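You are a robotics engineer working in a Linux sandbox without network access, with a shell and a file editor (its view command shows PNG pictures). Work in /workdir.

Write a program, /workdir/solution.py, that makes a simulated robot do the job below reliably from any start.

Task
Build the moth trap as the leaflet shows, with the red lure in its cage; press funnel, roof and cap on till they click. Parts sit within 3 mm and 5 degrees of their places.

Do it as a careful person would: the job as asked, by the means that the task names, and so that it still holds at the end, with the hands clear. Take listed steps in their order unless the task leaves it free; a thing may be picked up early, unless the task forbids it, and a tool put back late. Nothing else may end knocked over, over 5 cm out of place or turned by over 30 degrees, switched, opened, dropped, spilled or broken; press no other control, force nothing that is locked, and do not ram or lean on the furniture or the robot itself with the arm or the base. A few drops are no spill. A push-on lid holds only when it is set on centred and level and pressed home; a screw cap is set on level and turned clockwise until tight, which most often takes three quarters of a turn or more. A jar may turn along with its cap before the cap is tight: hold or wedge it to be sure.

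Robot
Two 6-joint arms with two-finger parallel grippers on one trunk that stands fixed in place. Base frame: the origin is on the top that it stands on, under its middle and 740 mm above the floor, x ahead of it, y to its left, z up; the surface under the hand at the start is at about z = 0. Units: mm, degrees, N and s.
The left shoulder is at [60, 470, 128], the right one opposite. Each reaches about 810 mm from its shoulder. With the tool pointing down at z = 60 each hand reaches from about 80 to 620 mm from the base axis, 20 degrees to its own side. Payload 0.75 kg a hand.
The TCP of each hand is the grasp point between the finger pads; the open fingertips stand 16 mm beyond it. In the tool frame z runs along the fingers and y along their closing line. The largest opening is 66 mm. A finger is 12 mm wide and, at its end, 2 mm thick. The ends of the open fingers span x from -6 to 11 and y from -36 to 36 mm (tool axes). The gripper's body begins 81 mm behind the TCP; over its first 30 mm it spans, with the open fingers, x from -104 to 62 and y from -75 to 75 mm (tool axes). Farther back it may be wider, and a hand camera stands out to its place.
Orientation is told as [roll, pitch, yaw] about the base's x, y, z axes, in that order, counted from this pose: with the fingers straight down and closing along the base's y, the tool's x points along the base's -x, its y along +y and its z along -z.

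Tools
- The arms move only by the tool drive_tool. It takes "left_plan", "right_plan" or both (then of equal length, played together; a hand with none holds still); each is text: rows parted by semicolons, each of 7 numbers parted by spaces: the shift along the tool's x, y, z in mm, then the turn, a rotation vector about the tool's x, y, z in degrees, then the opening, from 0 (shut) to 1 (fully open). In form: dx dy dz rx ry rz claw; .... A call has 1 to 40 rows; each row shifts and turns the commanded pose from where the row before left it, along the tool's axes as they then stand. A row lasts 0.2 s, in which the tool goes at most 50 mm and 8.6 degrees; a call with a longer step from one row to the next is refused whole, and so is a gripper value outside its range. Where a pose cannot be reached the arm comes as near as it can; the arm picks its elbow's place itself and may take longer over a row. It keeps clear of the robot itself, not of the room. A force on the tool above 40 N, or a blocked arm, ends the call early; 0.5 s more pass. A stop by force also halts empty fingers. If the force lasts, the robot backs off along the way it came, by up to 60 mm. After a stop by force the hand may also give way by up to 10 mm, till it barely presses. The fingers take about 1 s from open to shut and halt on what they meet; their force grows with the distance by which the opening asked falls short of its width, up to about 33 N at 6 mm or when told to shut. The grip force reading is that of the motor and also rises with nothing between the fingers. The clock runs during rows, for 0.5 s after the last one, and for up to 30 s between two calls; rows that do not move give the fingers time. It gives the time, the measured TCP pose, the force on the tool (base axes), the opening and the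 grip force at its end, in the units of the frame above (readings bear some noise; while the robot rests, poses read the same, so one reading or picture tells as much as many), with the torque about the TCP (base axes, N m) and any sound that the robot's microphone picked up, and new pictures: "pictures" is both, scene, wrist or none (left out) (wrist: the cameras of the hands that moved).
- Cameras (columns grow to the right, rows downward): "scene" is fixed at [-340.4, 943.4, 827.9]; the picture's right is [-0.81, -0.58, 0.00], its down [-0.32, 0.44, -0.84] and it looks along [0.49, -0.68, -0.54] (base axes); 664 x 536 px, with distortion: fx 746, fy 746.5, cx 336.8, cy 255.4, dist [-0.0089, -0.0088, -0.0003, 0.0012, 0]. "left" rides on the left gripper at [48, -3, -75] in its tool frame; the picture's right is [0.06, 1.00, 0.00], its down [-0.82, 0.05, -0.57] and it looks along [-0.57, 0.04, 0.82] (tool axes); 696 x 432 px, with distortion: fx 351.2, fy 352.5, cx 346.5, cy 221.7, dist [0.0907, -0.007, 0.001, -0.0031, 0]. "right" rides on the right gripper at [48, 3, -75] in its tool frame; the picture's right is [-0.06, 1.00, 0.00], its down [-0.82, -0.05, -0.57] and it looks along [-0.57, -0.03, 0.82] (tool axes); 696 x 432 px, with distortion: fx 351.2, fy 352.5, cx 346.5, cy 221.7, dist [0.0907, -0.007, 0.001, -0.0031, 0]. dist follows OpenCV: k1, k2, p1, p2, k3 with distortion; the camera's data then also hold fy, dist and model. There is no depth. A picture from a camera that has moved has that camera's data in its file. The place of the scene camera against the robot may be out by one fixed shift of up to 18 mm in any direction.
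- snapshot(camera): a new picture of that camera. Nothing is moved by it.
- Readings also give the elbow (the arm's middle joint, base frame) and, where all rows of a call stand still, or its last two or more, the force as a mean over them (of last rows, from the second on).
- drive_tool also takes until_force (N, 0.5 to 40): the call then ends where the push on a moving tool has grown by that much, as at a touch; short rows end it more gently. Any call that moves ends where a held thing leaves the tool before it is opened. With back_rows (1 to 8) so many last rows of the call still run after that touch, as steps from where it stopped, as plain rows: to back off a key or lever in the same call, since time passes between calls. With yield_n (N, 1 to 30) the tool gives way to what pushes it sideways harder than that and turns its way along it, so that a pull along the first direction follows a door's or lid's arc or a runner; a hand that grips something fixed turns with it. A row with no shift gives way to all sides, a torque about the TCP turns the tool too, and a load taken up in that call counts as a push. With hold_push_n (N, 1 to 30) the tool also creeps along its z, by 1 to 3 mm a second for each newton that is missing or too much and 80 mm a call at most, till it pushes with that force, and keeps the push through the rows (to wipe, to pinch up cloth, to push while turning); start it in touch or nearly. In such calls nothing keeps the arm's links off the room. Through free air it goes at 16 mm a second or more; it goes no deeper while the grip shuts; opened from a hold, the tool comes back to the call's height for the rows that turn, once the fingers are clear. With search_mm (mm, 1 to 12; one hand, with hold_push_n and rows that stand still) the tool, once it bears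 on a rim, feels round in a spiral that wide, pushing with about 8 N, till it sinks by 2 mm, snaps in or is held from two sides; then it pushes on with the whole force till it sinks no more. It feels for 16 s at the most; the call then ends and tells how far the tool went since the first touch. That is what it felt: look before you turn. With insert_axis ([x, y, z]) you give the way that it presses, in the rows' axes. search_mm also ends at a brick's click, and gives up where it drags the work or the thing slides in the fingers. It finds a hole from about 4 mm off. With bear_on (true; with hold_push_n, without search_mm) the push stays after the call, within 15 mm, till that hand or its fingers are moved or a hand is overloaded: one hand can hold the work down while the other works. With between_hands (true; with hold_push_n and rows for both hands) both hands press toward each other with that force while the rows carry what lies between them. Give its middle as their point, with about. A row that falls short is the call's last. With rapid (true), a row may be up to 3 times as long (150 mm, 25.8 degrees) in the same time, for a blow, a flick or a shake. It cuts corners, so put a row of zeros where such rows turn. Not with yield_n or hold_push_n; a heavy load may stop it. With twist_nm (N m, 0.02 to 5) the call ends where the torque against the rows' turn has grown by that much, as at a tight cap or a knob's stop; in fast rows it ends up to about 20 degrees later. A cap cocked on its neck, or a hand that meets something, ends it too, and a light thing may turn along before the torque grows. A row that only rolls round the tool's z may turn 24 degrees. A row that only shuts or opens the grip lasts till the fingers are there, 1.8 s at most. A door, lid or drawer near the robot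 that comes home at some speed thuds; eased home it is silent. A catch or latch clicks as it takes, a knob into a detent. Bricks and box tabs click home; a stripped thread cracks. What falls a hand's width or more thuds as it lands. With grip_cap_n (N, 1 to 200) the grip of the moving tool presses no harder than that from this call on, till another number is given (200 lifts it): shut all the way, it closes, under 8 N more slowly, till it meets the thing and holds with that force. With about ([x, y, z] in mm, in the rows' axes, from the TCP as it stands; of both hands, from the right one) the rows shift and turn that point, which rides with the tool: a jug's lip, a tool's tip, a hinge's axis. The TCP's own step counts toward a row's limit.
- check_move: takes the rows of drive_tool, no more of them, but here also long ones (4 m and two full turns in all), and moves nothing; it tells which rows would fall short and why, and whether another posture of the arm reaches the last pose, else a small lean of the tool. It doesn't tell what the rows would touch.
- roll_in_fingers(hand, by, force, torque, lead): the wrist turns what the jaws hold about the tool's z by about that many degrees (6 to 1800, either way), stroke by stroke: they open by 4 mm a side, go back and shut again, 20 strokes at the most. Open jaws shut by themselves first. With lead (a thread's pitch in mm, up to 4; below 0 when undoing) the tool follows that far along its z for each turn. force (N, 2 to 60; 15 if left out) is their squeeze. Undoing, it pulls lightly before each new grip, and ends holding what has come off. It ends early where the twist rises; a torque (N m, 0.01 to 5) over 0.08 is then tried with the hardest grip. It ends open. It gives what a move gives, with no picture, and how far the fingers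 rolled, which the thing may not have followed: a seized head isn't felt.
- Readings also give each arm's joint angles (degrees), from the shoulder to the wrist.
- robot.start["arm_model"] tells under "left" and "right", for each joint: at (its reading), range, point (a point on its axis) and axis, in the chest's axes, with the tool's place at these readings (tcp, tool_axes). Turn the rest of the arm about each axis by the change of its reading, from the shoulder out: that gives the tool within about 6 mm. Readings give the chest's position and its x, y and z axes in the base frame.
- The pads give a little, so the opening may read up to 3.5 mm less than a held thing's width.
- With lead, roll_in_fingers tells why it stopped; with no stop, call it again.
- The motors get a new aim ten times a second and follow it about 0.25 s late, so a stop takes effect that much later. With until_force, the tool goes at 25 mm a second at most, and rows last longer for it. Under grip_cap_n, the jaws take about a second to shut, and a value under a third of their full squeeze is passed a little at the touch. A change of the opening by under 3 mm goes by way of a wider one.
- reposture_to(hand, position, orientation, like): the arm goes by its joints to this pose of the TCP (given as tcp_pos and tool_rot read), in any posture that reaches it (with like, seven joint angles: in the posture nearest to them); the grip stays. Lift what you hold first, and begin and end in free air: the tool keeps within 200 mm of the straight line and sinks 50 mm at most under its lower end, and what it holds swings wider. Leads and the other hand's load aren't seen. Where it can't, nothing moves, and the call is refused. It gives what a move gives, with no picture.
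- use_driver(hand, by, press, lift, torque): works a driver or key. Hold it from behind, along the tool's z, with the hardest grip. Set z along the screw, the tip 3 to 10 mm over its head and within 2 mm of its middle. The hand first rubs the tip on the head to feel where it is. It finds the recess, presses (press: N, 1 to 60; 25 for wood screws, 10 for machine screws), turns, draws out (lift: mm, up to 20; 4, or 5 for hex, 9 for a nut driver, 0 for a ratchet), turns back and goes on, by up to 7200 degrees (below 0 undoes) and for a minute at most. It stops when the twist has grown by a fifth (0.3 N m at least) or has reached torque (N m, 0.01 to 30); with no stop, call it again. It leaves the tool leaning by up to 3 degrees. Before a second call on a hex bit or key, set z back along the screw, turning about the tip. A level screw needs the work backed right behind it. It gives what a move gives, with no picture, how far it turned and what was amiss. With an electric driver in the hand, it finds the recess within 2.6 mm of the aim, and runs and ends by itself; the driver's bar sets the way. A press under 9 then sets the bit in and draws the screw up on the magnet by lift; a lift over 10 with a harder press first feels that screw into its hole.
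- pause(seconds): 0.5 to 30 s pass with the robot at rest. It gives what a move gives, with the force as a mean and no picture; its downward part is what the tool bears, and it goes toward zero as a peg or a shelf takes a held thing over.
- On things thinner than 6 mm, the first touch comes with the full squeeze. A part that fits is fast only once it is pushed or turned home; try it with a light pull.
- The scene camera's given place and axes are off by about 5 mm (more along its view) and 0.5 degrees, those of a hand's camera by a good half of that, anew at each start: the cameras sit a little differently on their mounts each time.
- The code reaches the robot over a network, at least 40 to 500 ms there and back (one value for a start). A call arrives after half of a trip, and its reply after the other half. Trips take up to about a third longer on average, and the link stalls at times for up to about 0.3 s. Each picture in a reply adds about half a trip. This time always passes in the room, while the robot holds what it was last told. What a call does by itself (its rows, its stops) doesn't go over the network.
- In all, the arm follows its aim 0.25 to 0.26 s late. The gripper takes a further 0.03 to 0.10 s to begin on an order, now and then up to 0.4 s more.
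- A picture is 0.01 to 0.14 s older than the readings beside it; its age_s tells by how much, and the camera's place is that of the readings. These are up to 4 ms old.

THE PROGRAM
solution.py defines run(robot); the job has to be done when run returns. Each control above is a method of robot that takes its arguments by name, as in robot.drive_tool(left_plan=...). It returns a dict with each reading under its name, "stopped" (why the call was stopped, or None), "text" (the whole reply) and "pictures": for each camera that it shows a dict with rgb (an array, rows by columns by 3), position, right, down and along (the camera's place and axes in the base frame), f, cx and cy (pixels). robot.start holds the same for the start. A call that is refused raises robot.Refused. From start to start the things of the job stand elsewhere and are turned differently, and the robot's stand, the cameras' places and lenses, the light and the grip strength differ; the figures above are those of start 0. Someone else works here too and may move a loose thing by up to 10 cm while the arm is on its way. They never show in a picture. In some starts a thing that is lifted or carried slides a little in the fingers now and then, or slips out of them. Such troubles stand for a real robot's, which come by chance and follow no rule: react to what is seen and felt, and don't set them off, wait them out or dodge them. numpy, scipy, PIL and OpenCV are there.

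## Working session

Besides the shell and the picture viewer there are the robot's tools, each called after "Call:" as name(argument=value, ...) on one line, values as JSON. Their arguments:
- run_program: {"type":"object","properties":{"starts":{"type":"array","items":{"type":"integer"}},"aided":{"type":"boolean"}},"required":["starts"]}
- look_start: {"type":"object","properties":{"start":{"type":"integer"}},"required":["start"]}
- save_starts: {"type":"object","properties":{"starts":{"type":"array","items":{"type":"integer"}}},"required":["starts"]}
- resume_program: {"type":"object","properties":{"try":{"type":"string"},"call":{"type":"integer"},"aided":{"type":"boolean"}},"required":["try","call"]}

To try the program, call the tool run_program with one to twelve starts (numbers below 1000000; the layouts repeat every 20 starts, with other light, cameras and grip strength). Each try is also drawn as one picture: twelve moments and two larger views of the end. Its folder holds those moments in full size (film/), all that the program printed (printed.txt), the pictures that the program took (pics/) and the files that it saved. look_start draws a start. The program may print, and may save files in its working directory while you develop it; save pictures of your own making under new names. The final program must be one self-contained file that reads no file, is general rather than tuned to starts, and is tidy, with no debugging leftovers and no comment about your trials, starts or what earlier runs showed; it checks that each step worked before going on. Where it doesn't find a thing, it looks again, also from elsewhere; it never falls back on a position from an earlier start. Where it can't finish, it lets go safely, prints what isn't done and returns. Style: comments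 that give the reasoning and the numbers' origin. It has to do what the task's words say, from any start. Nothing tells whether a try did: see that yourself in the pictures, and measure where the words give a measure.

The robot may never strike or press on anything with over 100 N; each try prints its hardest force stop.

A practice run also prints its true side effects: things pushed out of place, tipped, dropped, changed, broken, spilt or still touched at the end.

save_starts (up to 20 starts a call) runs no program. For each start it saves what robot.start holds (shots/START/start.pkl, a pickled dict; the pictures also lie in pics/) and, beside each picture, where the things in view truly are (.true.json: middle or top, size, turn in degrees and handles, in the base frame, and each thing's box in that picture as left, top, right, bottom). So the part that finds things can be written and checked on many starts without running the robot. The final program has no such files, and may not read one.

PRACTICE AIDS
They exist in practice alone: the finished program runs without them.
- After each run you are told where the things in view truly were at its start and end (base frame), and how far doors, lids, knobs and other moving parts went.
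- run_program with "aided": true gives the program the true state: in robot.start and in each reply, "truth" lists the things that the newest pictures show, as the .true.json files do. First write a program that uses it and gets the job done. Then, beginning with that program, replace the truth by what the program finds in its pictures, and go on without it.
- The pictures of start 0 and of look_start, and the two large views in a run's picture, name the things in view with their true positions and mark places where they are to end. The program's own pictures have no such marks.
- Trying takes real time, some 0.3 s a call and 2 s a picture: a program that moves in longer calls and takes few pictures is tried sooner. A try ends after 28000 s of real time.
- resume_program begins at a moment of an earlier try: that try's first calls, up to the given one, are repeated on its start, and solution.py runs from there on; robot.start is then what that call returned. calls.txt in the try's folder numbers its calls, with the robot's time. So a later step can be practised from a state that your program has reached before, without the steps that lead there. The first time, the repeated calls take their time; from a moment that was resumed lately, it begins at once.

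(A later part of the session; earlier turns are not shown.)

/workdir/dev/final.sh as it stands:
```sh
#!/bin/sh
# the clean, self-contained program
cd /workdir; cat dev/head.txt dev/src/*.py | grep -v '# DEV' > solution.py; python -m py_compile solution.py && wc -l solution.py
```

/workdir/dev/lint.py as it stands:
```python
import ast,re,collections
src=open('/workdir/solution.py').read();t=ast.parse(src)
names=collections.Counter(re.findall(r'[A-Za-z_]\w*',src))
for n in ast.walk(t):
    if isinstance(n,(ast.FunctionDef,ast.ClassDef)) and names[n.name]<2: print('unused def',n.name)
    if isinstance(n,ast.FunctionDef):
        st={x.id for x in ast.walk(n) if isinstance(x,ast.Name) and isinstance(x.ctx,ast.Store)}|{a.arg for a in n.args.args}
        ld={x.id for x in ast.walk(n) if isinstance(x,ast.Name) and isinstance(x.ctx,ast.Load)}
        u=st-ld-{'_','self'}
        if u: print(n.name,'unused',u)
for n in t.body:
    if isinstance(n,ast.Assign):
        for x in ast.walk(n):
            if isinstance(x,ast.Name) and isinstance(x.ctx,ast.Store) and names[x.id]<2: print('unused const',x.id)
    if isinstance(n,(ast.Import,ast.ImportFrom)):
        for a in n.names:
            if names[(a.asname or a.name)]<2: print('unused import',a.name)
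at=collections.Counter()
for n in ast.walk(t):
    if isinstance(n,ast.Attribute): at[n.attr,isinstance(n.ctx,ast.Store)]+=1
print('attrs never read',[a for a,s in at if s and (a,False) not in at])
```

Call:
run_program(starts=[240,243,246,248,251,254], aided=true)

```text
start 240: the program ran to its end; ended at 231 s after 107 calls; force stops 0; side effects: none; picture: runs/075_start240/film.png
truly, at the start (base frame, mm): trap pot middle [210.0, 71.0, 53.0], turned -122.0 degrees; lure cage middle [157.0, 288.0, 27.0], turned 98.0 degrees; moth lure middle [345.0, 164.0, 11.0], turned 8.0 degrees; trap funnel middle [290.0, 325.0, 44.0], turned 136.0 degrees; trap roof middle [273.0, -186.0, 20.0], turned 178.0 degrees; trap cap middle [348.0, 66.0, 13.0], turned -53.0 degrees; trap leaflet middle [559.0, 236.0, 133.0], turned -89.0 degrees
truly, at the end (base frame, mm): trap pot middle [145.0, 23.0, 53.0], turned -112.0 degrees; lure cage middle [157.0, 288.0, 27.0], turned 98.0 degrees; moth lure middle [345.0, 164.0, 11.0], turned 8.0 degrees; trap funnel middle [145.0, 23.0, 141.0], turned 83.0 degrees; trap roof middle [273.0, -186.0, 20.0], turned 178.0 degrees; trap cap middle [348.0, 66.0, 13.0], turned -53.0 degrees
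[c41] LAID [226. -25.  52.] [-0.5  0.9  0.1]
[c107] The trap is built.

start 243: the program ran to its end; ended at 231 s after 108 calls; force stops 0; side effects: none; picture: runs/075_start243/film.png
truly, at the start (base frame, mm): trap pot middle [103.0, 143.0, 53.0], turned -11.0 degrees; lure cage middle [377.0, 104.0, 27.0], turned 26.0 degrees; moth lure middle [351.0, -56.0, 11.0], turned -100.0 degrees; trap funnel middle [323.0, 358.0, 44.0], turned -77.0 degrees; trap roof middle [393.0, -280.0, 20.0], turned 132.0 degrees; trap cap middle [278.0, 2.0, 13.0], turned -3.0 degrees; trap leaflet middle [598.0, 362.0, 133.0], turned -92.0 degrees
truly, at the end (base frame, mm): trap pot middle [121.0, 163.0, 53.0], turned -24.0 degrees; lure cage middle [377.0, 104.0, 27.0], turned 26.0 degrees; moth lure middle [351.0, -56.0, 11.0], turned -100.0 degrees; trap funnel middle [121.0, 163.0, 141.0], turned -139.0 degrees; trap roof middle [393.0, -280.0, 20.0], turned 132.0 degrees; trap cap middle [278.0, 2.0, 13.0], turned -3.0 degrees
[c37] LAID [ 169. -171.   52.] [-0.2  1.   0.1]
[c108] The trap is built.

start 246: the program ran to its end; ended at 218 s after 108 calls; force stops 0; side effects: none; picture: runs/075_start246/film.png
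truly, at the start (base frame, mm): trap pot middle [349.0, 143.0, 53.0], turned -110.0 degrees; lure cage middle [198.0, 143.0, 27.0], turned 45.0 degrees; moth lure middle [16.0, 117.0, 11.0], turned 51.0 degrees; trap funnel middle [272.0, 391.0, 44.0], turned 127.0 degrees; trap roof middle [259.0, -247.0, 20.0], turned -27.0 degrees; trap cap middle [205.0, -32.0, 13.0], turned -6.0 degrees; trap leaflet middle [567.0, 374.0, 133.0], turned -90.0 degrees
truly, at the end (base frame, mm): trap pot middle [370.0, 24.0, 53.0], turned 164.0 degrees; lure cage middle [198.0, 143.0, 27.0], turned 45.0 degrees; moth lure middle [16.0, 117.0, 11.0], turned 51.0 degrees; trap funnel middle [370.0, 24.0, 141.0], turned 88.0 degrees; trap roof middle [259.0, -247.0, 20.0], turned -27.0 degrees; trap cap middle [205.0, -32.0, 13.0], turned -6.0 degrees
[c35] LAID [409.   2.  52.] [-0.9  0.3  0.1]
[c108] The trap is built.

start 248: the program ran to its end; ended at 256 s after 109 calls; force stops 0; side effects: none; picture: runs/075_start248/film.png
truly, at the start (base frame, mm): trap pot middle [157.0, 47.0, 53.0], turned 106.0 degrees; lure cage middle [111.0, -193.0, 27.0], turned 136.0 degrees; moth lure middle [386.0, 93.0, 11.0], turned -18.0 degrees; trap funnel middle [219.0, 245.0, 44.0], turned -69.0 degrees; trap roof middle [303.0, -225.0, 20.0], turned -103.0 degrees; trap cap middle [286.0, 22.0, 13.0], turned 99.0 degrees; trap leaflet middle [546.0, 188.0, 133.0], turned -86.0 degrees
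truly, at the end (base frame, mm): trap pot middle [128.0, 101.0, 53.0], turned 111.0 degrees; lure cage middle [111.0, -193.0, 27.0], turned 136.0 degrees; moth lure middle [386.0, 93.0, 11.0], turned -18.0 degrees; trap funnel middle [128.0, 101.0, 141.0], turned -94.0 degrees; trap roof middle [303.0, -225.0, 20.0], turned -103.0 degrees; trap cap middle [286.0, 22.0, 13.0], turned 99.0 degrees
[c37] LAID [186.  25.  52.] [-0.5 -0.9  0.1]
[c109] The trap is built.

start 251: the program ran to its end; ended at 438 s after 175 calls; force stops 0; side effects: none; picture: runs/075_start251/film.png
truly, at the start (base frame, mm): trap pot middle [204.0, 45.0, 53.0], turned 180.0 degrees; lure cage middle [287.0, -85.0, 27.0], turned -91.0 degrees; moth lure middle [162.0, 188.0, 11.0], turned -169.0 degrees; trap funnel middle [175.0, 284.0, 44.0], turned 85.0 degrees; trap roof middle [161.0, -214.0, 20.0], turned -166.0 degrees; trap cap middle [403.0, 11.0, 13.0], turned -79.0 degrees; trap leaflet middle [550.0, 287.0, 133.0], turned -92.0 degrees
truly, at the end (base frame, mm): trap pot middle [139.0, 55.0, 53.0], turned 108.0 degrees; lure cage middle [287.0, -85.0, 27.0], turned -91.0 degrees; trap funnel middle [139.0, 55.0, 141.0], turned 70.0 degrees; trap roof middle [161.0, -214.0, 20.0], turned -166.0 degrees; trap cap middle [403.0, 11.0, 13.0], turned -79.0 degrees; trap leaflet middle [550.0, 287.0, 133.0], turned -92.0 degrees
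[c37] LAID [249.  22.  52.] [-0.9  0.3  0.1]
[c87] Trouble: the funnel can't be brought to its seat as it is held.
[c175] The trap is built.

start 254: the program ran to its end; ended at 245 s after 111 calls; force stops 0; side effects: none; picture: runs/075_start254/film.png
truly, at the start (base frame, mm): trap pot middle [213.0, -8.0, 53.0], turned -167.0 degrees; lure cage middle [207.0, 105.0, 27.0], turned -20.0 degrees; moth lure middle [430.0, 189.0, 11.0], turned -90.0 degrees; trap funnel middle [254.0, 293.0, 44.0], turned -69.0 degrees; trap roof middle [412.0, -234.0, 20.0], turned 135.0 degrees; trap cap middle [392.0, -77.0, 13.0], turned 143.0 degrees; trap leaflet middle [559.0, 378.0, 133.0], turned -87.0 degrees
truly, at the end (base frame, mm): trap pot middle [137.0, -60.0, 53.0], turned 46.0 degrees; lure cage middle [207.0, 105.0, 27.0], turned -20.0 degrees; moth lure middle [430.0, 189.0, 11.0], turned -90.0 degrees; trap funnel middle [137.0, -60.0, 141.0], turned -99.0 degrees; trap roof middle [412.0, -234.0, 20.0], turned 135.0 degrees; trap cap middle [392.0, -77.0, 13.0], turned 143.0 degrees
[c43] LAID [ 229. -111.   52.] [-0.2  1.   0.1]
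[c111] The trap is built.
```

```bash
cd /workdir; for r in runs/075_*; do echo == $r; sed -n '/LAID/,$p' $r/log.txt | grep -E 'LAID|plan |rearrange|Trouble|missed|  put|grip|!' | head -16 | cut -c1-150; done; echo; sed -n '/LAID/,/Trouble/p' runs/075_start251/log.txt | cut -c1-170
```

```text
== runs/075_start240
LAID [226. -25.  52.] [-0.5  0.9  0.1]
   rearrange pot 30.9 2.3 [140.  40.  -0.] [0. 0. 1.]
   plan pot (5.0, 'left', 68, 82, 66.0)
   grip True [ 0.4  0.2  0.7 -0.1  0.   0.1] 0.3
   put 3 [ 2.8 -2.7  3.4  0.   0.4  0.8] 9.2
   plan funnel (0.4, 'left', 20, 0, 66.0)
   grip True [ 0.4 -0.3  0.1 -0.  -0.2  0.2] 0.8
  ! c100 t214 None snap left [198.4, 68.9, 157.7] 11.0
== runs/075_start243
LAID [ 169. -171.   52.] [-0.2  1.   0.1]
   rearrange pot 98.5 4.6 [120. 160.  -0.] [0. 0. 1.]
   plan pot (5.7, 'left', 68, 82, 66.0)
   grip True [-0.4  0.8  0.1  0.1 -0.3 -0.5] 1.1
   put 3 [ 0.3 -0.3 -0.2  0.8 -0.5  0.1] 9.0
   plan funnel (0.2, 'left', 20, 0, 66.0)
   grip True [ 0.4 -0.5  0.5 -0.  -0.1  0.2] -0.5
  ! c101 t213 None snap left [67.6, 172.2, 159.6] 10.6
== runs/075_start246
LAID [409.   2.  52.] [-0.9  0.3  0.1]
   rearrange pot 31.0 6.1 [360.  20.  -0.] [0. 0. 1.]
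   plan pot (4.9, 'left', 68, 82, 66.0)
   grip True [-0.8 -0.3  0.4 -0.1  0.   0. ] 0.5
   put 6 [ 2.6 -0.6  0.5  0.2  0.   0.4] 6.0
   plan funnel (0.0, 'left', 20, 0, 66.0)
   grip True [ 0.8 -0.8  1.8 -0.1 -0.5  0.1] 0.2
  ! c101 t200 None snap left [411.3, 60.2, 164.1] 11.1
== runs/075_start248
LAID [186.  25.  52.] [-0.5 -0.9  0.1]
   rearrange pot 35.1 6.8 [120. 100.  -0.] [0. 0. 1.]
   plan pot (5.0, 'right', 68, 82, 66.0)
   grip True [-0.1 -0.  -0.2 -0.1 -0.2 -0. ] 0.3
   put 6 [ 2.2  0.5 -0.3 -0.2 -0.3 -0.3] 2.4
   plan funnel (0.4, 'left', 20, 0, 66.0)
   grip True [ 0.   0.6 -0.7  0.3  0.   0.3] 1.2
  ! c102 t238 None snap left [171.8, 137.0, 161.2] 10.9
== runs/075_start251
LAID [249.  22.  52.] [-0.9  0.3  0.1]
   rearrange pot 32.9 5.5 [340. 240.  -0.] [0. 0. 1.]
   plan pot (5.4, 'left', 53, 82, 66.0)
   grip True [ 0.1 -0.7  0.7  0.   0.1 -0.2] 0.3
   put 12 [ 0.8 -1.1 -9.3  1.6  1.1 -0.2] 4.1
   plan funnel (0.3, 'left', 20, 0, 66.0)
   grip True [ 0.7 -0.4 -0.4  0.1  0.1  0. ] 1.3
Trouble: the funnel can't be brought to its seat as it is held.
   put 6 [ 1.8 -1.1 -0.1  0.6  0.2  0.3] 13.1
   rearrange pot 138.2 5.3 [140.  60.  -0.] [0. 0. 1.]
   plan pot (6.0, 'left', 52, 82, 66.0)
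   grip True [ 0.8 -0.5  0.2  0.2  0.1  0.4] 0.5
   put 3 [-0.6 -0.4  2.5  0.3 -0.1 -0.4] 8.1
   plan funnel (0.3, 'left', 20, 0, 66.0)
   grip True [ 0.8  0.1  0.3 -0.1 -0.  -0.2] 0.9
  ! c168 t421 None snap left [188.2, 78.3, 164.8] 10.9
== runs/075_start254
LAID [ 229. -111.   52.] [-0.2  1.   0.1]
   rearrange pot 70.8 3.6 [140. -60.  -0.] [0. 0. 1.]
   plan pot (6.4, 'left', 42, 82, 66.0)
   grip True [ 0.1 -0.  -1.3  0.1  0.1 -0.1] 0.2
   put 6 [-0.8 -1.1 -0.4  0.1 -0.6 -0.7] 8.7
   plan funnel (0.1, 'left', 20, 0, 66.0)
   grip True [-0.1 -0.  -0.3  0.   0.1  0. ] 1.9
  ! c104 t223 None snap left [92.5, -95.5, 162.0] 10.6

LAID [249.  22.  52.] [-0.9  0.3  0.1]
  #16 c39 t89 scene pot:s(1,2,-0) funnel:s(-0,2,-0) roof:s(3,1,-0) cap:s(3,3,-0) cage:s(2,2,-1) lure:s(0,1,-0)
   rearrange pot 32.9 5.5 [340. 240.  -0.] [0. 0. 1.]
  #17 c41 t114 left pot:s(1,2,-0) roof:s(3,1,-0) cage:s(2,2,-1)
   plan pot (5.4, 'left', 53, 82, 66.0)
  #18 c44 t125 left pot:s(1,2,-0) lure:s(0,2,-0)
   settle 0 [-1.4  1.1  1.1 -0.   0.4 -0.1] -0.7
  #19 c46 t128 left pot:s(1,2,-0)
   settle 0 [-0.4  1.  -0.3  0.1  0.2 -0.2] 1.1
  #20 c48 t130 left pot:s(1,2,-0)
   settle 1 [-0.1  0.7 -0.7 -0.  -0.1  0.2] 0.3
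   grip True [ 0.1 -0.7  0.7  0.   0.1 -0.2] 0.3
  #21 c54 t139 left pot:s(2,3,8)
  #22 c55 t139 left pot:s(2,3,6)
  #23 c58 t153 left
   settle 0 [ 0.2  0.4  0.3  0.3 -0.1  0.1] 0.7
   put 12 [ 0.8 -1.1 -9.3  1.6  1.1 -0.2] 4.1
  #24 c68 t169 left cap:s(3,3,-0) cage:s(2,1,-1)
STEP funnel
   plan funnel (0.3, 'left', 20, 0, 66.0)
  #25 c70 t173 left funnel:s(-1,2,-0) roof:s(3,1,-0) cap:s(3,3,-0) cage:s(2,1,-1) lure:s(-0,1,-0)
   settle 0 [ 0.5  0.4  1.5 -0.3  0.3  0.6] 2.2
  #26 c72 t176 left funnel:s(-1,2,-0) roof:s(3,1,-0) cap:s(3,3,-0) cage:s(2,2,-1)
   settle 0 [-0.8 -0.3  0.5 -0.3  0.4  0.3] 1.4
  #27 c74 t179 left funnel:s(-1,2,-0) roof:s(3,1,-0) cap:s(3,3,-0) cage:s(2,1,-1)
   settle 0 [-0.7  0.4  0.4 -0.1 -0.1 -0. ] 1.3
   grip True [ 0.7 -0.4 -0.4  0.1  0.1  0. ] 1.3
  #28 c79 t186 left funnel:s(-1,2,0) cage:s(2,1,-1)
  #29 c81 t192 left funnel:s(-0,4,1) cage:s(2,1,-1)
  #30 c83 t200 right funnel:s(-1,4,2)
  #31 c85 t210 right funnel:s(-0,3,2)
  #32 c87 t216 right pot:m(-1,7,-0) funnel:s(0,3,0)
   doubt 1.09 [  37.2   54.7   55.3 -166.3  -44.6   29.1]
   again [   8.2  169.9 -128.    55.1  -83.4 -105.6]
Trouble: the funnel can't be brought to its seat as it is held.
```

```bash
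cd /workdir; sh dev/final.sh; python dev/lint.py; awk 'length>120{print FILENAME": "FNR": "length}' solution.py; grep -nE 'DEV|truth|open\(|pickle|import |/workdir|traceback|notes' solution.py; echo; grep -n 'print(' solution.py; cp solution.py dev/solution_final_3.py; md5sum solution.py
```

```text
2320 solution.py
unused def run
attrs never read []
13:from collections import namedtuple
14:from itertools import chain, islice
16:import cv2
17:import numpy as np
18:from scipy.spatial.distance import cdist

1892:                print(f"The fingers missed the {name}.")
2141:            print(f"The {name} did not go in.")
2300:                print(f"Giving up: {trouble}.")
2303:                print(f"Trouble: {trouble}.")
2312:            print(f"Not done: {', '.join(self.to_fit)} not fitted.")
2314:            print("Not done: a catch has opened and does not take again.")
2316:            print("The trap is built.")
af24588176bacf40e0159a8b0816e6ed  solution.py
```

```bash
cd /workdir; grep -v '# DEV' dev/src/b_view.py | head -c 29500
```

```text
# ----------------------------------------------------------------------------
# One picture
# ----------------------------------------------------------------------------

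# Corners of one finger (tool frame; y counts outward from the half gap), for masking it.
FINGER_HULL = np.array([(-1.7, -0.2, 16), (6, -0.2, 16), (7.9, 2.6, 16), (13.8, 13.7, -12),
                        (20, 25, -42), (31, 28, -58), (31, 3, -58), (-11.9, 2.6, -12),
                        (-29, 6, -60), (-29, 28, -60), (20, 28, -68), (20, 3, -68)])
# The three straight edges that outline a fingertip, each running with the finger on one side.
FINGER_LINES = np.array([[(-2.5, 0, 13.8), (-11.86, 2.61, -12)],
                         [(13.78, 13.71, -12), (8.35, 3.5, 13.8)],
                         [(4.5, -0.18, 16), (-0.2, -0.19, 16)]])


class View:
    """A picture with its lens, its pixels sorted by colour and what hides the parts in it."""

    def __init__(self, camera, picture):
        self.camera = camera
        self.given = pose(picture["position"], rot(rotvec(
            np.c_[picture["right"], picture["down"], picture["along"]])))
        self.focal = np.array([picture["f"], picture.get("fy", picture["f"])])
        self.centre = np.array([picture["cx"], picture["cy"]])
        self.dist = np.array(picture.get("dist", np.zeros(5)), float)
        self.image = cv2.GaussianBlur(picture["rgb"].astype(np.float32), (0, 0), 0.7)
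        self.size = np.array(self.image.shape[1::-1])
        self.pose = self.given
        self.colours = None
        self.clutter = np.full(self.image.shape[:2], np.inf, np.float32)    # depth of robot and leaflet
        self.robot = None                                                   # where the robot may show

    def lens(self, points):
        """Pixels of points in the camera's frame; those beside or behind it land far outside."""
        ahead = points[..., 2] > 0.6 * np.hypot(points[..., 0], points[..., 1])
        x, y = np.moveaxis(points[..., :2] / np.where(ahead, points[..., 2], 1e9)[..., None], -1, 0)
        k1, k2, p1, p2, k3 = self.dist
        r2 = x * x + y * y
        gain = 1 + r2 * (k1 + r2 * (k2 + r2 * k3))
        bent = np.stack([x * gain + 2 * p1 * x * y + p2 * (r2 + 2 * x * x),
                         y * gain + 2 * p2 * x * y + p1 * (r2 + 2 * y * y)], -1)
        return np.where(ahead[..., None], bent * self.focal + self.centre, -9999.0)

    def project(self, points):
        return self.lens(apply(inv(self.pose), points))

    def depth(self, points):
        return (points - self.pose[:3, 3]) @ self.pose[:3, 2]

    def rays(self, pixels):
        """Directions in the base frame, scaled to a depth of one."""
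        flat = (np.reshape(pixels, (-1, 1, 2)) - self.centre) / self.focal
        flat = cv2.undistortPoints(flat, np.eye(3), self.dist)[:, 0]
        return np.c_[flat, np.ones(len(flat))] @ self.pose[:3, :3].T

    def on_level(self, pixels, height):
        rays = self.rays(pixels)
        return self.pose[:3, 3] + rays * (height - self.pose[2, 3]) / np.minimum(rays[:, 2:], -1e-3)

    def lookup(self, image, pixels, outside):
        index = np.rint(pixels).astype(int)
        inside = ((index >= 1) & (index < self.size - 1)).all(-1)
        index = np.clip(index, 0, self.size - 1)
        return np.where(inside, image[index[..., 1], index[..., 0]], outside)

    def covered(self, pixels, colour, depth):
        """Where robot or leaflet stand in front of this depth. Black is also lost against the robot."""
        return (self.lookup(self.clutter, pixels, 0) < depth + 25) | (
            self.lookup(self.robot, pixels, True) & (colour == BLACK))

    def evidence(self, pixels, colour, depth):
        """The pixels' colours; -1 where robot or leaflet may hide or mimic a part of this colour."""
        hidden = self.covered(pixels, colour, np.inf if colour == WHITE else depth)
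        return np.where(hidden, -1, self.colour_at(pixels, colour))

    def colour_at(self, pixels, sought):
        """Seen from above, the cage's top shines as grey as white in the shade: that tells nothing."""
        seen = self.lookup(self.colours, pixels, OTHER).astype(int)
        return np.where((seen == WHITE) & (sought == BLACK), OTHER, seen)

    def sort_colours(self, tones):
        """Sorts the pixels by colour, with the table as a grey card. tones lists how this camera has
        shown the table so far; where little of it shows, the last tone stands in.

        The scales are logarithms of colour ratios, which shadows leave alone. On the first the
        table scatters by 0.1 and white lies 0.35 below it, but only 0.15 where the table's blue
        shines on it.
        """
        red, green, blue = np.moveaxis(np.log(self.image + 4), -1, 0)
        scales = np.stack([blue - red, green - (red + blue) / 2, np.log(self.image.mean(2) + 4)], -1)
        spots = grid(*[np.arange(2, size, 5) for size in self.size])
        over_table = (abs(self.on_level(spots, 0)[:, :2] - [300, 0]) < [340, 560]).all(1)
        spots = spots[over_table & (self.lookup(self.clutter, spots, 0) == np.inf)].astype(int)
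        spots = scales[spots[:, 1], spots[:, 0]]
        if not tones:       # whatever the colour cast, the table is the bluest large thing
            tones.append(np.median(spots[spots[:, 0] > np.percentile(spots[:, 0], 92) - 0.15], 0))
        spots = spots[(abs(spots - tones[0]) < [0.18, 0.12, 0.8]).all(1)]
        if len(spots) > 150:
            tones.append(np.median(spots, 0))
        tone = tones[-1]
        bluish, greenish, light = np.moveaxis(scales - tone, -1, 0)
        reddish = red - green + tone[0] / 2 + tone[1] - 0.2
        colours = np.full(bluish.shape, OTHER, np.uint8)
        colours[(bluish > -0.12) & (abs(greenish) < 0.12)] = TABLE
        colours[(bluish < -0.15) & (bluish > -0.7) & (abs(greenish) < 0.1) & (light > -0.5)] = WHITE
        colours[(bluish > -0.75) & (abs(greenish) < 0.2)
                & ((light < -1.05) | (light < -0.5) & (bluish < -0.1))] = BLACK
        colours[(greenish > np.where(light > -0.8, 0.13, 0.2)) & (bluish > -0.6)] = GREEN
        colours[(bluish < -0.9) & (reddish > -0.05)] = YELLOW
        colours[(bluish < -0.5) & (reddish > -0.2) & (greenish > 0.12) & (light > 0)] = YELLOW     # overexposed
        colours[(bluish < -0.75) & (reddish > 0.5)] = RED
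        self.colours = colours

    def hide_balls(self, balls):
        depth, pixels = self.depth(balls[:, :3]), self.project(balls[:, :3])
        layer = np.full_like(self.clutter, np.inf)
        for i in np.argsort(-depth):
            if pixels[i, 0] > -9000 and depth[i] > balls[i, 3] + 10:
                # Toward the picture's edge a ball is drawn out; the margin covers that.
                size = balls[i, 3] * norm(balls[i, :3] - self.pose[:3, 3]) / depth[i] ** 2
                cv2.circle(layer, tuple(int(v) for v in pixels[i]),
                           int(self.focal[0] * size) + 3, float(depth[i]), -1)
        self.clutter = np.minimum(self.clutter, layer)

    def hide_fingers(self, mount, gap):
        for sign in (-1, 1):
            corners = apply(inv(mount), (FINGER_HULL + gap / 2 * Y_AXIS) * [1, sign, 1])
            flat = corners[:, :2] / np.maximum(corners[:, 2:], 1)
            outline = cv2.convexHull((flat * self.focal + self.centre).astype(np.int32))
            cv2.fillConvexPoly(self.clutter, outline, 1.0)
            cv2.polylines(self.clutter, [outline], True, 1.0, 11)

    def across(self, pixels, normals, reach):
        """Offsets, in half pixels, along the normals; the pixels there; the colour's slope there."""
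        offsets = np.arange(-reach - 1, reach + 1.01, 0.5)
        spots = (pixels[:, None] + offsets[:, None] * normals[:, None]).astype(np.float32)
        values = cv2.remap(self.image, spots[..., 0], spots[..., 1], cv2.INTER_CUBIC)
        return offsets[1:-1], spots[:, 1:-1], values[:, 2:] - values[:, :-2]


def peaks(strength, offsets, allowed=True):
    """For each row the offset of its best peak, between the samples, and whether it has one."""
    left, mid, right = strength[:, :-2], strength[:, 1:-1], strength[:, 2:]
    fine = offsets[1:-1] + 0.25 * (left - right) / np.minimum(left - 2 * mid + right, -1e-6)
    # Grain makes slopes of 1 to 2 grey levels a pixel. Of two edges the nearer is preferred.
    score = (mid * ((mid >= left) & (mid >= right) & (mid > 3)
                    & np.broadcast_to(allowed, strength.shape)[:, 1:-1])
             * np.exp(-(offsets[1:-1] / offsets[-1]) ** 2))
    best = np.arange(len(score)), score.argmax(1)
    return fine[best], score[best] > 0


def normals_at(to_pixels, points, tangents):
    pixels = to_pixels(points)
    along = to_pixels(points + 0.05 * tangents) - pixels
    along /= np.linalg.norm(along, axis=1)[:, None] + 1e-12
    return pixels, along[:, ::-1] * [1, -1]


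def slopes(function, count, step=0.02):
    """The Jacobian of function at zero."""
    base = function(np.zeros(count))
    return np.stack([(function(step * unit) - base) / step for unit in np.eye(count)], -1)


def fit_mount(view, mount, gap, step):
    """The camera's step off its given mount, from a guess and the open fingers' outline; None if unclear."""
    points = np.vstack([np.linspace(*line, count) for line, count in zip(FINGER_LINES, (14, 14, 5))])
    tangents = np.repeat(FINGER_LINES[:, 1] - FINGER_LINES[:, 0], (14, 14, 5), 0) / 20
    points = np.vstack([(points + gap / 2 * Y_AXIS) * [1, sign, 1] for sign in (1, -1)])
    tangents = np.vstack([tangents * [sign, 1, sign] for sign in (1, -1)])
    stiffness = np.diag(1 / MOUNT_SPREAD ** 2)
    for reach in (26, 20, 14, 9, 5, 3, 2):
        def to_pixels(points, extra=np.zeros(6)):
            return view.lens(apply(inv(nudged(mount, step + extra)), points))
        pixels, normals = normals_at(to_pixels, points, tangents)
        offsets, _, slope = view.across(pixels, normals, reach)
        miss, found = peaks(-slope.mean(2), offsets)
        jacobian = slopes(lambda extra: (to_pixels(points, extra) * normals).sum(1), 6)
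        weighted = jacobian.T * found / (1 + (4 * miss / reach) ** 2) / 0.5 ** 2
        step = step + np.linalg.solve(weighted @ jacobian + stiffness, weighted @ miss - stiffness @ step)
    return step if (found & (abs(miss) < 0.5)).mean() > 0.8 else None


def trace(view, pixels, places):
    """What the parts, standing at these places, show at the pixels: depth, name, colour, shade."""
    rays = view.rays(pixels)
    depth, shade = np.full(len(rays), np.inf), np.zeros(len(rays))
    names, colours = np.full(len(rays), "", "U8"), np.full(len(rays), TABLE)
    for name, place in places.items():
        shape, eye = SHAPES[name], apply(inv(place), view.pose[:3, 3])
        local = rays @ place[:3, :3]
        miss = np.linalg.norm(np.cross(shape.middle - eye, local), axis=1) / np.linalg.norm(local, axis=1)
        near = np.flatnonzero(miss < np.hypot(shape.radius, shape.height / 2))
        for solid in shape.solids if len(near) else ():
            t, face = solid.hit(eye, local[near])
            first = t < depth[near]
            index = near[first]
            depth[index], shade[index] = t[first], face[first]
            names[index], colours[index] = name, solid.colour
    return depth, names, colours, shade


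def in_view(view, points, places):
    """Which of the points the picture shows, near enough for the smallest part to span 9 pixels."""
    pixels, depth = view.project(points), view.depth(points)
    return ~view.covered(pixels, BLACK, depth) & (depth < np.minimum(trace(view, pixels, places)[0], 500))


def votes(seen, colour):
    """For pixels: 1 with the colour, -1 with another, 0 where it is hidden or unclear."""
    return (seen == colour) - 1.0 * ((seen != colour) & (seen >= 0) & (seen != OTHER))


def likely_places(view, name, rests, count):
    """Of these poses, shifted over the table, the few that best cover the part's colour and no more."""
    shape, found = SHAPES[name], []
    spacing, around = max(shape.radius / 4, 2.5), ring(1, 0, 12)[:, :2]
    seeds = 2.0 * np.argwhere(view.colours[::2, ::2] == shape.colour)[:, ::-1]
    if not len(seeds):
        return []
    centre = apply(rests[0], shape.core).mean(0)
    spots = view.on_level(seeds, centre[2])
    shows = view.evidence(seeds, shape.colour, view.depth(spots)) >= 0
    spots = spots[shows & (spots[:, 0] > -200) & (spots[:, 0] < 750) & (abs(spots[:, 1]) < 620)]
    spots = spacing * np.unique(np.rint(spots * [1, 1, 0] / spacing), axis=0)
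    depth = view.depth(spots + centre[2] * UP)[:, None]
    for rest in rests:
        core = apply(rest, shape.core)
        shifts = spots - core.mean(0) * [1, 1, 0]
        pixels = view.project(core + shifts[:, None])
        middle = pixels.mean(1, keepdims=True)
        band = np.take_along_axis(pixels, (pixels @ around.T).argmax(1)[..., None], 1)
        band = middle + 1.55 * (band - middle) + around
        inner, outer = (votes(view.evidence(at, shape.colour, depth), shape.colour).mean(1)
                        for at in (pixels, band))
        found += [(inner[i] - outer[i], pose(shifts[i]) @ rest)
                  for i in np.flatnonzero((inner > 0.3) & (outer < -0.2))]
    best = []
    for _, place in sorted(found, key=lambda item: -item[0]):
        if all(norm(place[:3, 3] - other[:3, 3]) > shape.radius or place[:3, 2] @ other[:3, 2] < 0
               for other in best):
            best.append(place)
            if len(best) == count:
                break
    return best


class Match:
    """How well a part at a place agrees with the colours in a picture.

    Inside its outline the pixels should have its colour, and in a band around it they should not.
    """

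    def __init__(self, view, name, place, others):
        self.view, self.colour = view, SHAPES[name].colour
        self.depth = view.depth(apply(place, SHAPES[name].middle))
        hull = view.project(apply(place, SHAPES[name].hull))
        hull = hull[hull[:, 0] > -9000]
        self.pixels, self.inside, self.behind, self.area = np.zeros((0, 2)), np.zeros(0, bool), np.zeros(0), 1
        if len(hull) < 6:
            return
        band = 0.08 * np.ptp(hull, axis=0).min() + 3
        low = np.maximum(hull.min(0) - band, -0.1 * view.size)
        high = np.minimum(hull.max(0) + band, 1.1 * view.size)
        if (high - low).min() < 6:
            return
        pixels = grid(*np.linspace(low, high, 30).T)
        own = trace(view, pixels, {name: place})[0]
        depth, _, colours, _ = trace(view, pixels, others)
        self.area = max(np.isfinite(own).sum(), 1)
        useful = np.where(np.isfinite(own), own < depth, colours != self.colour)
        self.pixels, self.inside, self.behind = pixels[useful], np.isfinite(own)[useful], colours[useful]

    def best_shift(self, reach):
        shift = np.zeros(2)
        while True:
            shifts = shift + reach * grid(*[np.linspace(-1, 1, 9)] * 2)
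            own = votes(self.view.evidence(self.pixels + shifts[:, None], self.colour, self.depth), self.colour)
            # Hidden pixels add nothing either way, so a shift is scored by the part's colour that
            # it covers less the other colours that it covers.
            score = own[:, self.inside].sum(1) - 1e-3 * np.linalg.norm(shifts, axis=1)
            shift, reach = shifts[score.argmax()], reach / 3
            if reach < 1.5:
                return shift

    def judge(self):
        """Shares: of the part that shows; of that in its colour; of the band in it; of the band as expected."""
        seen = self.view.evidence(self.pixels, self.colour, self.depth)
        inner, band = seen[self.inside & (seen >= 0)], ~self.inside & (seen >= 0)
        if len(inner) < 12 or band.sum() < 8:
            return 0.0, 0.0, 1.0, 0.0
        return (len(inner) / self.area, (inner == self.colour).sum() / max((inner != OTHER).sum(), 12),
                (seen[band] == self.colour).mean(), (seen == self.behind)[band].mean())


def slide_to_match(view, name, place, others, spread, reach):
    """Moves the part, in the ways its covariance allows, till it covers its colour best."""
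    for _ in range(4):
        match = Match(view, name, place, others)
        if not match.inside.any():
            break
        shift = match.best_shift(reach)
        if norm(shift) < 1.5:
            break
        focus = apply(inv(place), view.pose[:3, 3] + match.depth * view.rays(
            match.pixels[match.inside].mean(0))[0])
        jacobian = slopes(lambda step: view.project(apply(nudged(place, step), focus)), 6)
        gain = spread @ jacobian.T @ np.linalg.inv(jacobian @ spread @ jacobian.T + np.eye(2))
        place, reach = nudged(place, gain @ shift), max(reach / 2, 4)
    return place


def grain_of(view, name, place):
    """The unit for measuring edges, in pixels: one, or 0.6 mm where the part is so near that the
    pixels are finer than its model."""
    return float(np.clip(0.6 * view.focal[0] / norm(apply(place, SHAPES[name].middle) - view.pose[:3, 3]), 1, 2.5))


def visible_edges(view, name, place, others):
    """The part's edges that should show: points, tangents, colours on either side, change of shade."""
    eye, grain = apply(inv(place), view.pose[:3, 3]), grain_of(view, name, place)
    spacing = 3.5 * grain * norm(eye - SHAPES[name].middle) / view.focal[0]
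    sets = [solid.edges(eye, spacing) for solid in SHAPES[name].solids]
    points, tangents = (np.vstack(part) for part in zip(*sets))
    pixels, normals = normals_at(lambda p: view.project(apply(place, p)), points, tangents)
    depth = view.depth(apply(place, points))
    keep = ~np.any([view.covered(pixels + side * normals, SHAPES[name].colour, depth) for side in (-3, 3)], 0)
    if keep.sum() < 10:
        return None
    points, tangents, pixels, normals, depth = (a[keep] for a in (points, tangents, pixels, normals, depth))
    offsets = grain * np.array([-2, -0.3, 0.3, 2])[:, None, None]
    met, names, colours, shade = (a.reshape(4, -1) for a in trace(
        view, pixels + offsets * normals, {**others, name: place}))
    outline = colours[1] != colours[2]
    if SHAPES[name].colour == WHITE:    # it doesn't stand out from the leaflet
        outline &= (view.lookup(view.clutter, pixels, 0) == np.inf) | (colours[1:3] != TABLE).all(0)
    contrast = np.where(colours[1] != colours[2], 0, shade[2] - shade[1])
    keep = ((met[1:3].max(0) > depth - 1.5) & (met[1:3].min(0) > depth - 12) & (names[1:3] == name).any(0)
            & (colours[0] == colours[1]) & (colours[2] == colours[3])
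            & (outline | (abs(contrast) > 0.25) & (shade[0] == shade[1]) & (shade[2] == shade[3])))
    return points[keep], tangents[keep], colours[1:3, keep], contrast[keep]


# For a further step from the fitted pose, rows @ step = values + unit noise. Of the model's edge
# points a share was met; support is the number of those met less the number of those missed.
Fit = namedtuple("Fit", "pose rows values share support")


def fit_edges(view, name, place, others, spread, coarseness=1):
    """Fits the part to the edges in the picture, held only loosely by the covariance spread.

    A coarser fit reaches farther for its edges. Returns a Fit, or None.
    """
    step = np.zeros(7)      # the pose, and how many pixels too fat the outline shows
    stiffness = np.zeros((7, 7))
    stiffness[:6, :6], stiffness[6, 6] = np.linalg.inv(spread), 1 / 0.15 ** 2
    own, grain = SHAPES[name].colour, coarseness * grain_of(view, name, place)
    for turn, reach in enumerate((9, 7, 5, 4, 3, 2.5, 2, 2)):
        fitted = nudged(place, step[:6])
        if turn in (0, 4):
            edges = visible_edges(view, name, fitted, others)
            if edges is None or len(edges[0]) < 10:
                return None
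            points, tangents, sides, contrast = edges
        pixels, normals = normals_at(lambda p: view.project(apply(fitted, p)), points, tangents)
        offsets, spots, slope = view.across(pixels, grain * normals, reach)
        before, after = (view.colour_at(spots + side * grain * normals[:, None], own) for side in (-2, 2))
        # An outline must have the part's colour on its own side only; an edge within the part
        # must, while that is upright, grow lighter toward the face that looks up more.
        inward = (sides[1] == own) * 1.0 - (sides[0] == own)
        inner, outer = np.where(inward[:, None] > 0, (after, before), (before, after))
        allowed = np.where(inward[:, None] != 0, ((inner == own) | (inner == OTHER)) & (outer != own),
                           (inner != TABLE) & (outer != TABLE))
        strength = np.where(inward[:, None] != 0, np.linalg.norm(slope, axis=2) / np.sqrt(3),
                            slope.mean(2) * np.sign(contrast)[:, None] if tilt(place) < 45
                            else abs(slope.mean(2)))
        miss, found = peaks(strength, offsets, allowed)
        miss = miss + inward * step[6]
        jacobian = np.c_[slopes(lambda extra: (view.project(apply(nudged(fitted, extra), points))
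                                               * normals).sum(1) / grain, 6), -inward]
        noise = np.where(inward != 0, 0.45, 0.8)
        weighted = jacobian.T * found / (1 + (4 * miss / reach) ** 2) / noise ** 2
        information, pull = weighted @ jacobian, weighted @ miss
        step += np.linalg.solve(information + stiffness, pull - stiffness @ step)
    fat = information[:6, 6] / (information[6, 6] + stiffness[6, 6])
    pull = pull[:6] - fat * (pull[6] - stiffness[6, 6] * step[6])
    weights, axes = np.linalg.eigh(information[:6, :6] - np.outer(fat, information[6, :6]))
    root, axes = np.sqrt(weights[weights > 1e-3]), axes.T[weights > 1e-3]
    met = found & (abs(miss) < 1)
    if met.sum() < 10:
        return None
    return Fit(fitted, root[:, None] * axes, axes @ pull / root, np.average(met, weights=noise ** -2),
               met.sum() - (~met).sum())


def share_of(fit):
    return fit.share if fit else 0


def fit_from_afar(view, name, place, others, spread):
    """Fits coarsely first, then finely."""
    for coarseness in (3, 2, 1):
        fit = fit_edges(view, name, place, others, spread, coarseness)
        if fit is None:
            break
        place = fit.pose
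    return fit


def best_turn(view, name, place):
    """The place with the turn at which the funnel's posts or the roof's dots lie on yellow."""
    if name not in MARKED:
        return place, np.inf
    marks = np.vstack([POSTS + z * UP for z in (range(45, 86, 4) if name == "funnel" else [15])])
    body, scores = SHAPES[name].solids[0], []
    eye = apply(inv(place), view.pose[:3, 3])
    for turn in range(90):
        points = marks @ rot(turn * UP).T
        pixels = view.project(apply(place, points))
        telling = view.lookup(view.clutter, pixels, 0) > view.depth(apply(place, points))
        if name == "funnel":    # posts tell only where they stand out from the body
            telling &= np.isinf(body.hit(eye, points - eye)[0])
        yellow = view.lookup(view.colours, pixels[telling], OTHER) == YELLOW
        scores.append(yellow.sum() - 0.5 * (~yellow).sum() * (name == "funnel"))
    smooth = sum(np.roll(scores, shift) * (4 - abs(shift)) for shift in range(-3, 4)) / 16
    return place @ pose(turn=rot(float(smooth.argmax()) * UP)), smooth.max() / (4 if name == "funnel" else 1)


def wrong_way_up(view, name, place, others):
    """Whether the picture clearly shows a cap or a cage the other way round."""
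    shape = SHAPES[name]
    if name == "cage":      # its collar is near one end
        spread = pivoted(spread_of(3, 10, 10), -place[:3, :3] @ shape.middle)
        this, that = (fit_edges(view, name, at, others, spread) for at in (place, shape.reversed(place)))
        return bool(this and that) and that.share > max(this.share + 0.1, 0.7)
    # The cap's outline is the same either way. Its mouth is half as bright as its rim; its top as bright.
    eye = apply(inv(place), view.pose[:3, 3])
    height = shape.height * (eye[2] > shape.height / 2)
    if abs(eye[2] - height) < 0.35 * norm(eye) or norm(eye) > 0.9 * view.focal[0]:
        return False
    greys = []
    for points in (np.vstack([ring(radius, height, 8) for radius in (4, 8, 12)]), ring(19.1, height, 24)):
        points = apply(place, points)
        pixels, depth = view.project(points), view.depth(points)
        shows = ~view.covered(pixels, WHITE, depth) & (depth < trace(view, pixels, others)[0])
        greys.append(view.lookup(view.image.mean(2), pixels[shows], 0))
    if min(map(len, greys)) < 8:
        return False
    ratio = np.median(greys[0]) / np.median(greys[1])
    return ratio < 0.7 if height else ratio > 0.92


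def try_place(view, name, place, others, askew):
    """The fit from a place where a part might be, or None if the picture speaks against it.

    Unless it lies askew, it only slides and turns. Free in all ways, an outline also fits what it
    shouldn't, so more is asked of it then.
    """
    shape = SHAPES[name]
    spread = (pivoted(spread_of(20, 15, 15), -place[:3, :3] @ shape.middle) if askew
              else np.diag((spread_of(30, 1, 8) * ON_TABLE) ** 2))
    if not askew:
        reach = 0.4 * shape.radius * view.focal[0] / view.depth(place[:3, 3])
        place = slide_to_match(view, name, place, others, spread, reach)
    for coarseness in (3, 2, 1) if askew else (1,):
        place, marks = best_turn(view, name, place)
        fit = fit_edges(view, name, place, others, spread + np.eye(6), coarseness)
        if fit is None:
            return None
        place = fit.pose
    shown, agrees, spills, backdrop = Match(view, name, place, others).judge()
    plausible = fit.share > 0.6 and marks > 1.2 and shown > 0.4 and agrees > 0.8 and spills < 0.25 and backdrop > 0.55
    certain = fit.share > 0.8 and agrees > 0.93 and fit.support > shape.radius
    return fit if plausible and (certain or not askew) else None


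def find_leaflet(views, places):
    """The leaflet's frame: where its face covers the most paper and the least else."""
    worths = []
    for view in views:
        worth = np.where(view.colours == TABLE, -1.0, np.where(view.colours == OTHER, -0.7, 1))
        explained = np.isfinite(view.clutter).astype(np.uint8)
        for name, place in places.items():
            outline = view.project(apply(place, SHAPES[name].hull))
            if (outline > -9000).all():
                cv2.fillConvexPoly(explained, cv2.convexHull(outline.astype(np.int32)), 1)
        worths.append(cv2.GaussianBlur(worth * (1 - explained), (0, 0), 4))
    best, score = np.array([425.0, 0, 0]), None     # it stands ahead and faces the robot
    for reach, counts, cells in (([275, 600, 24], (19, 31, 7), 6), ([40, 50, 8], (7, 7, 7), 16),
                                 ([10, 12, 2], (5, 5, 5), 20)):
        across, rise = (grid(range(cells), range(cells)).T + 0.5) / cells
        face = np.outer(2 * across - 1, Y_AXIS) * LEAFLET_HALF_WIDTH + np.outer(rise, LEAFLET_TOP)
        frames = [pose([x, y, 0], rot(turn * UP)) for x, y, turn in
                  best + grid(*[np.linspace(-r, r, count) for r, count in zip(reach, counts)])]
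        spots = np.array([apply(frame, face) for frame in frames])
        normals = np.array(frames)[:, :3, :3] @ np.cross(LEAFLET_TOP, Y_AXIS) * 2 * LEAFLET_HALF_WIDTH
        score = np.zeros(len(frames))
        for view, worth in zip(views, worths):
            facing = np.maximum(((view.pose[:3, 3] - spots) * normals[:, None]).sum(2), 0)
            area = facing / np.maximum(view.depth(spots), 250) ** 3     # of the face, as an angle
            score += (view.lookup(worth, view.project(spots), 0) * area).mean(1)
        frame = frames[score.argmax()]
        best = np.r_[frame[:2, 3], bearing(frame[:3, 0])]
    return frame
```

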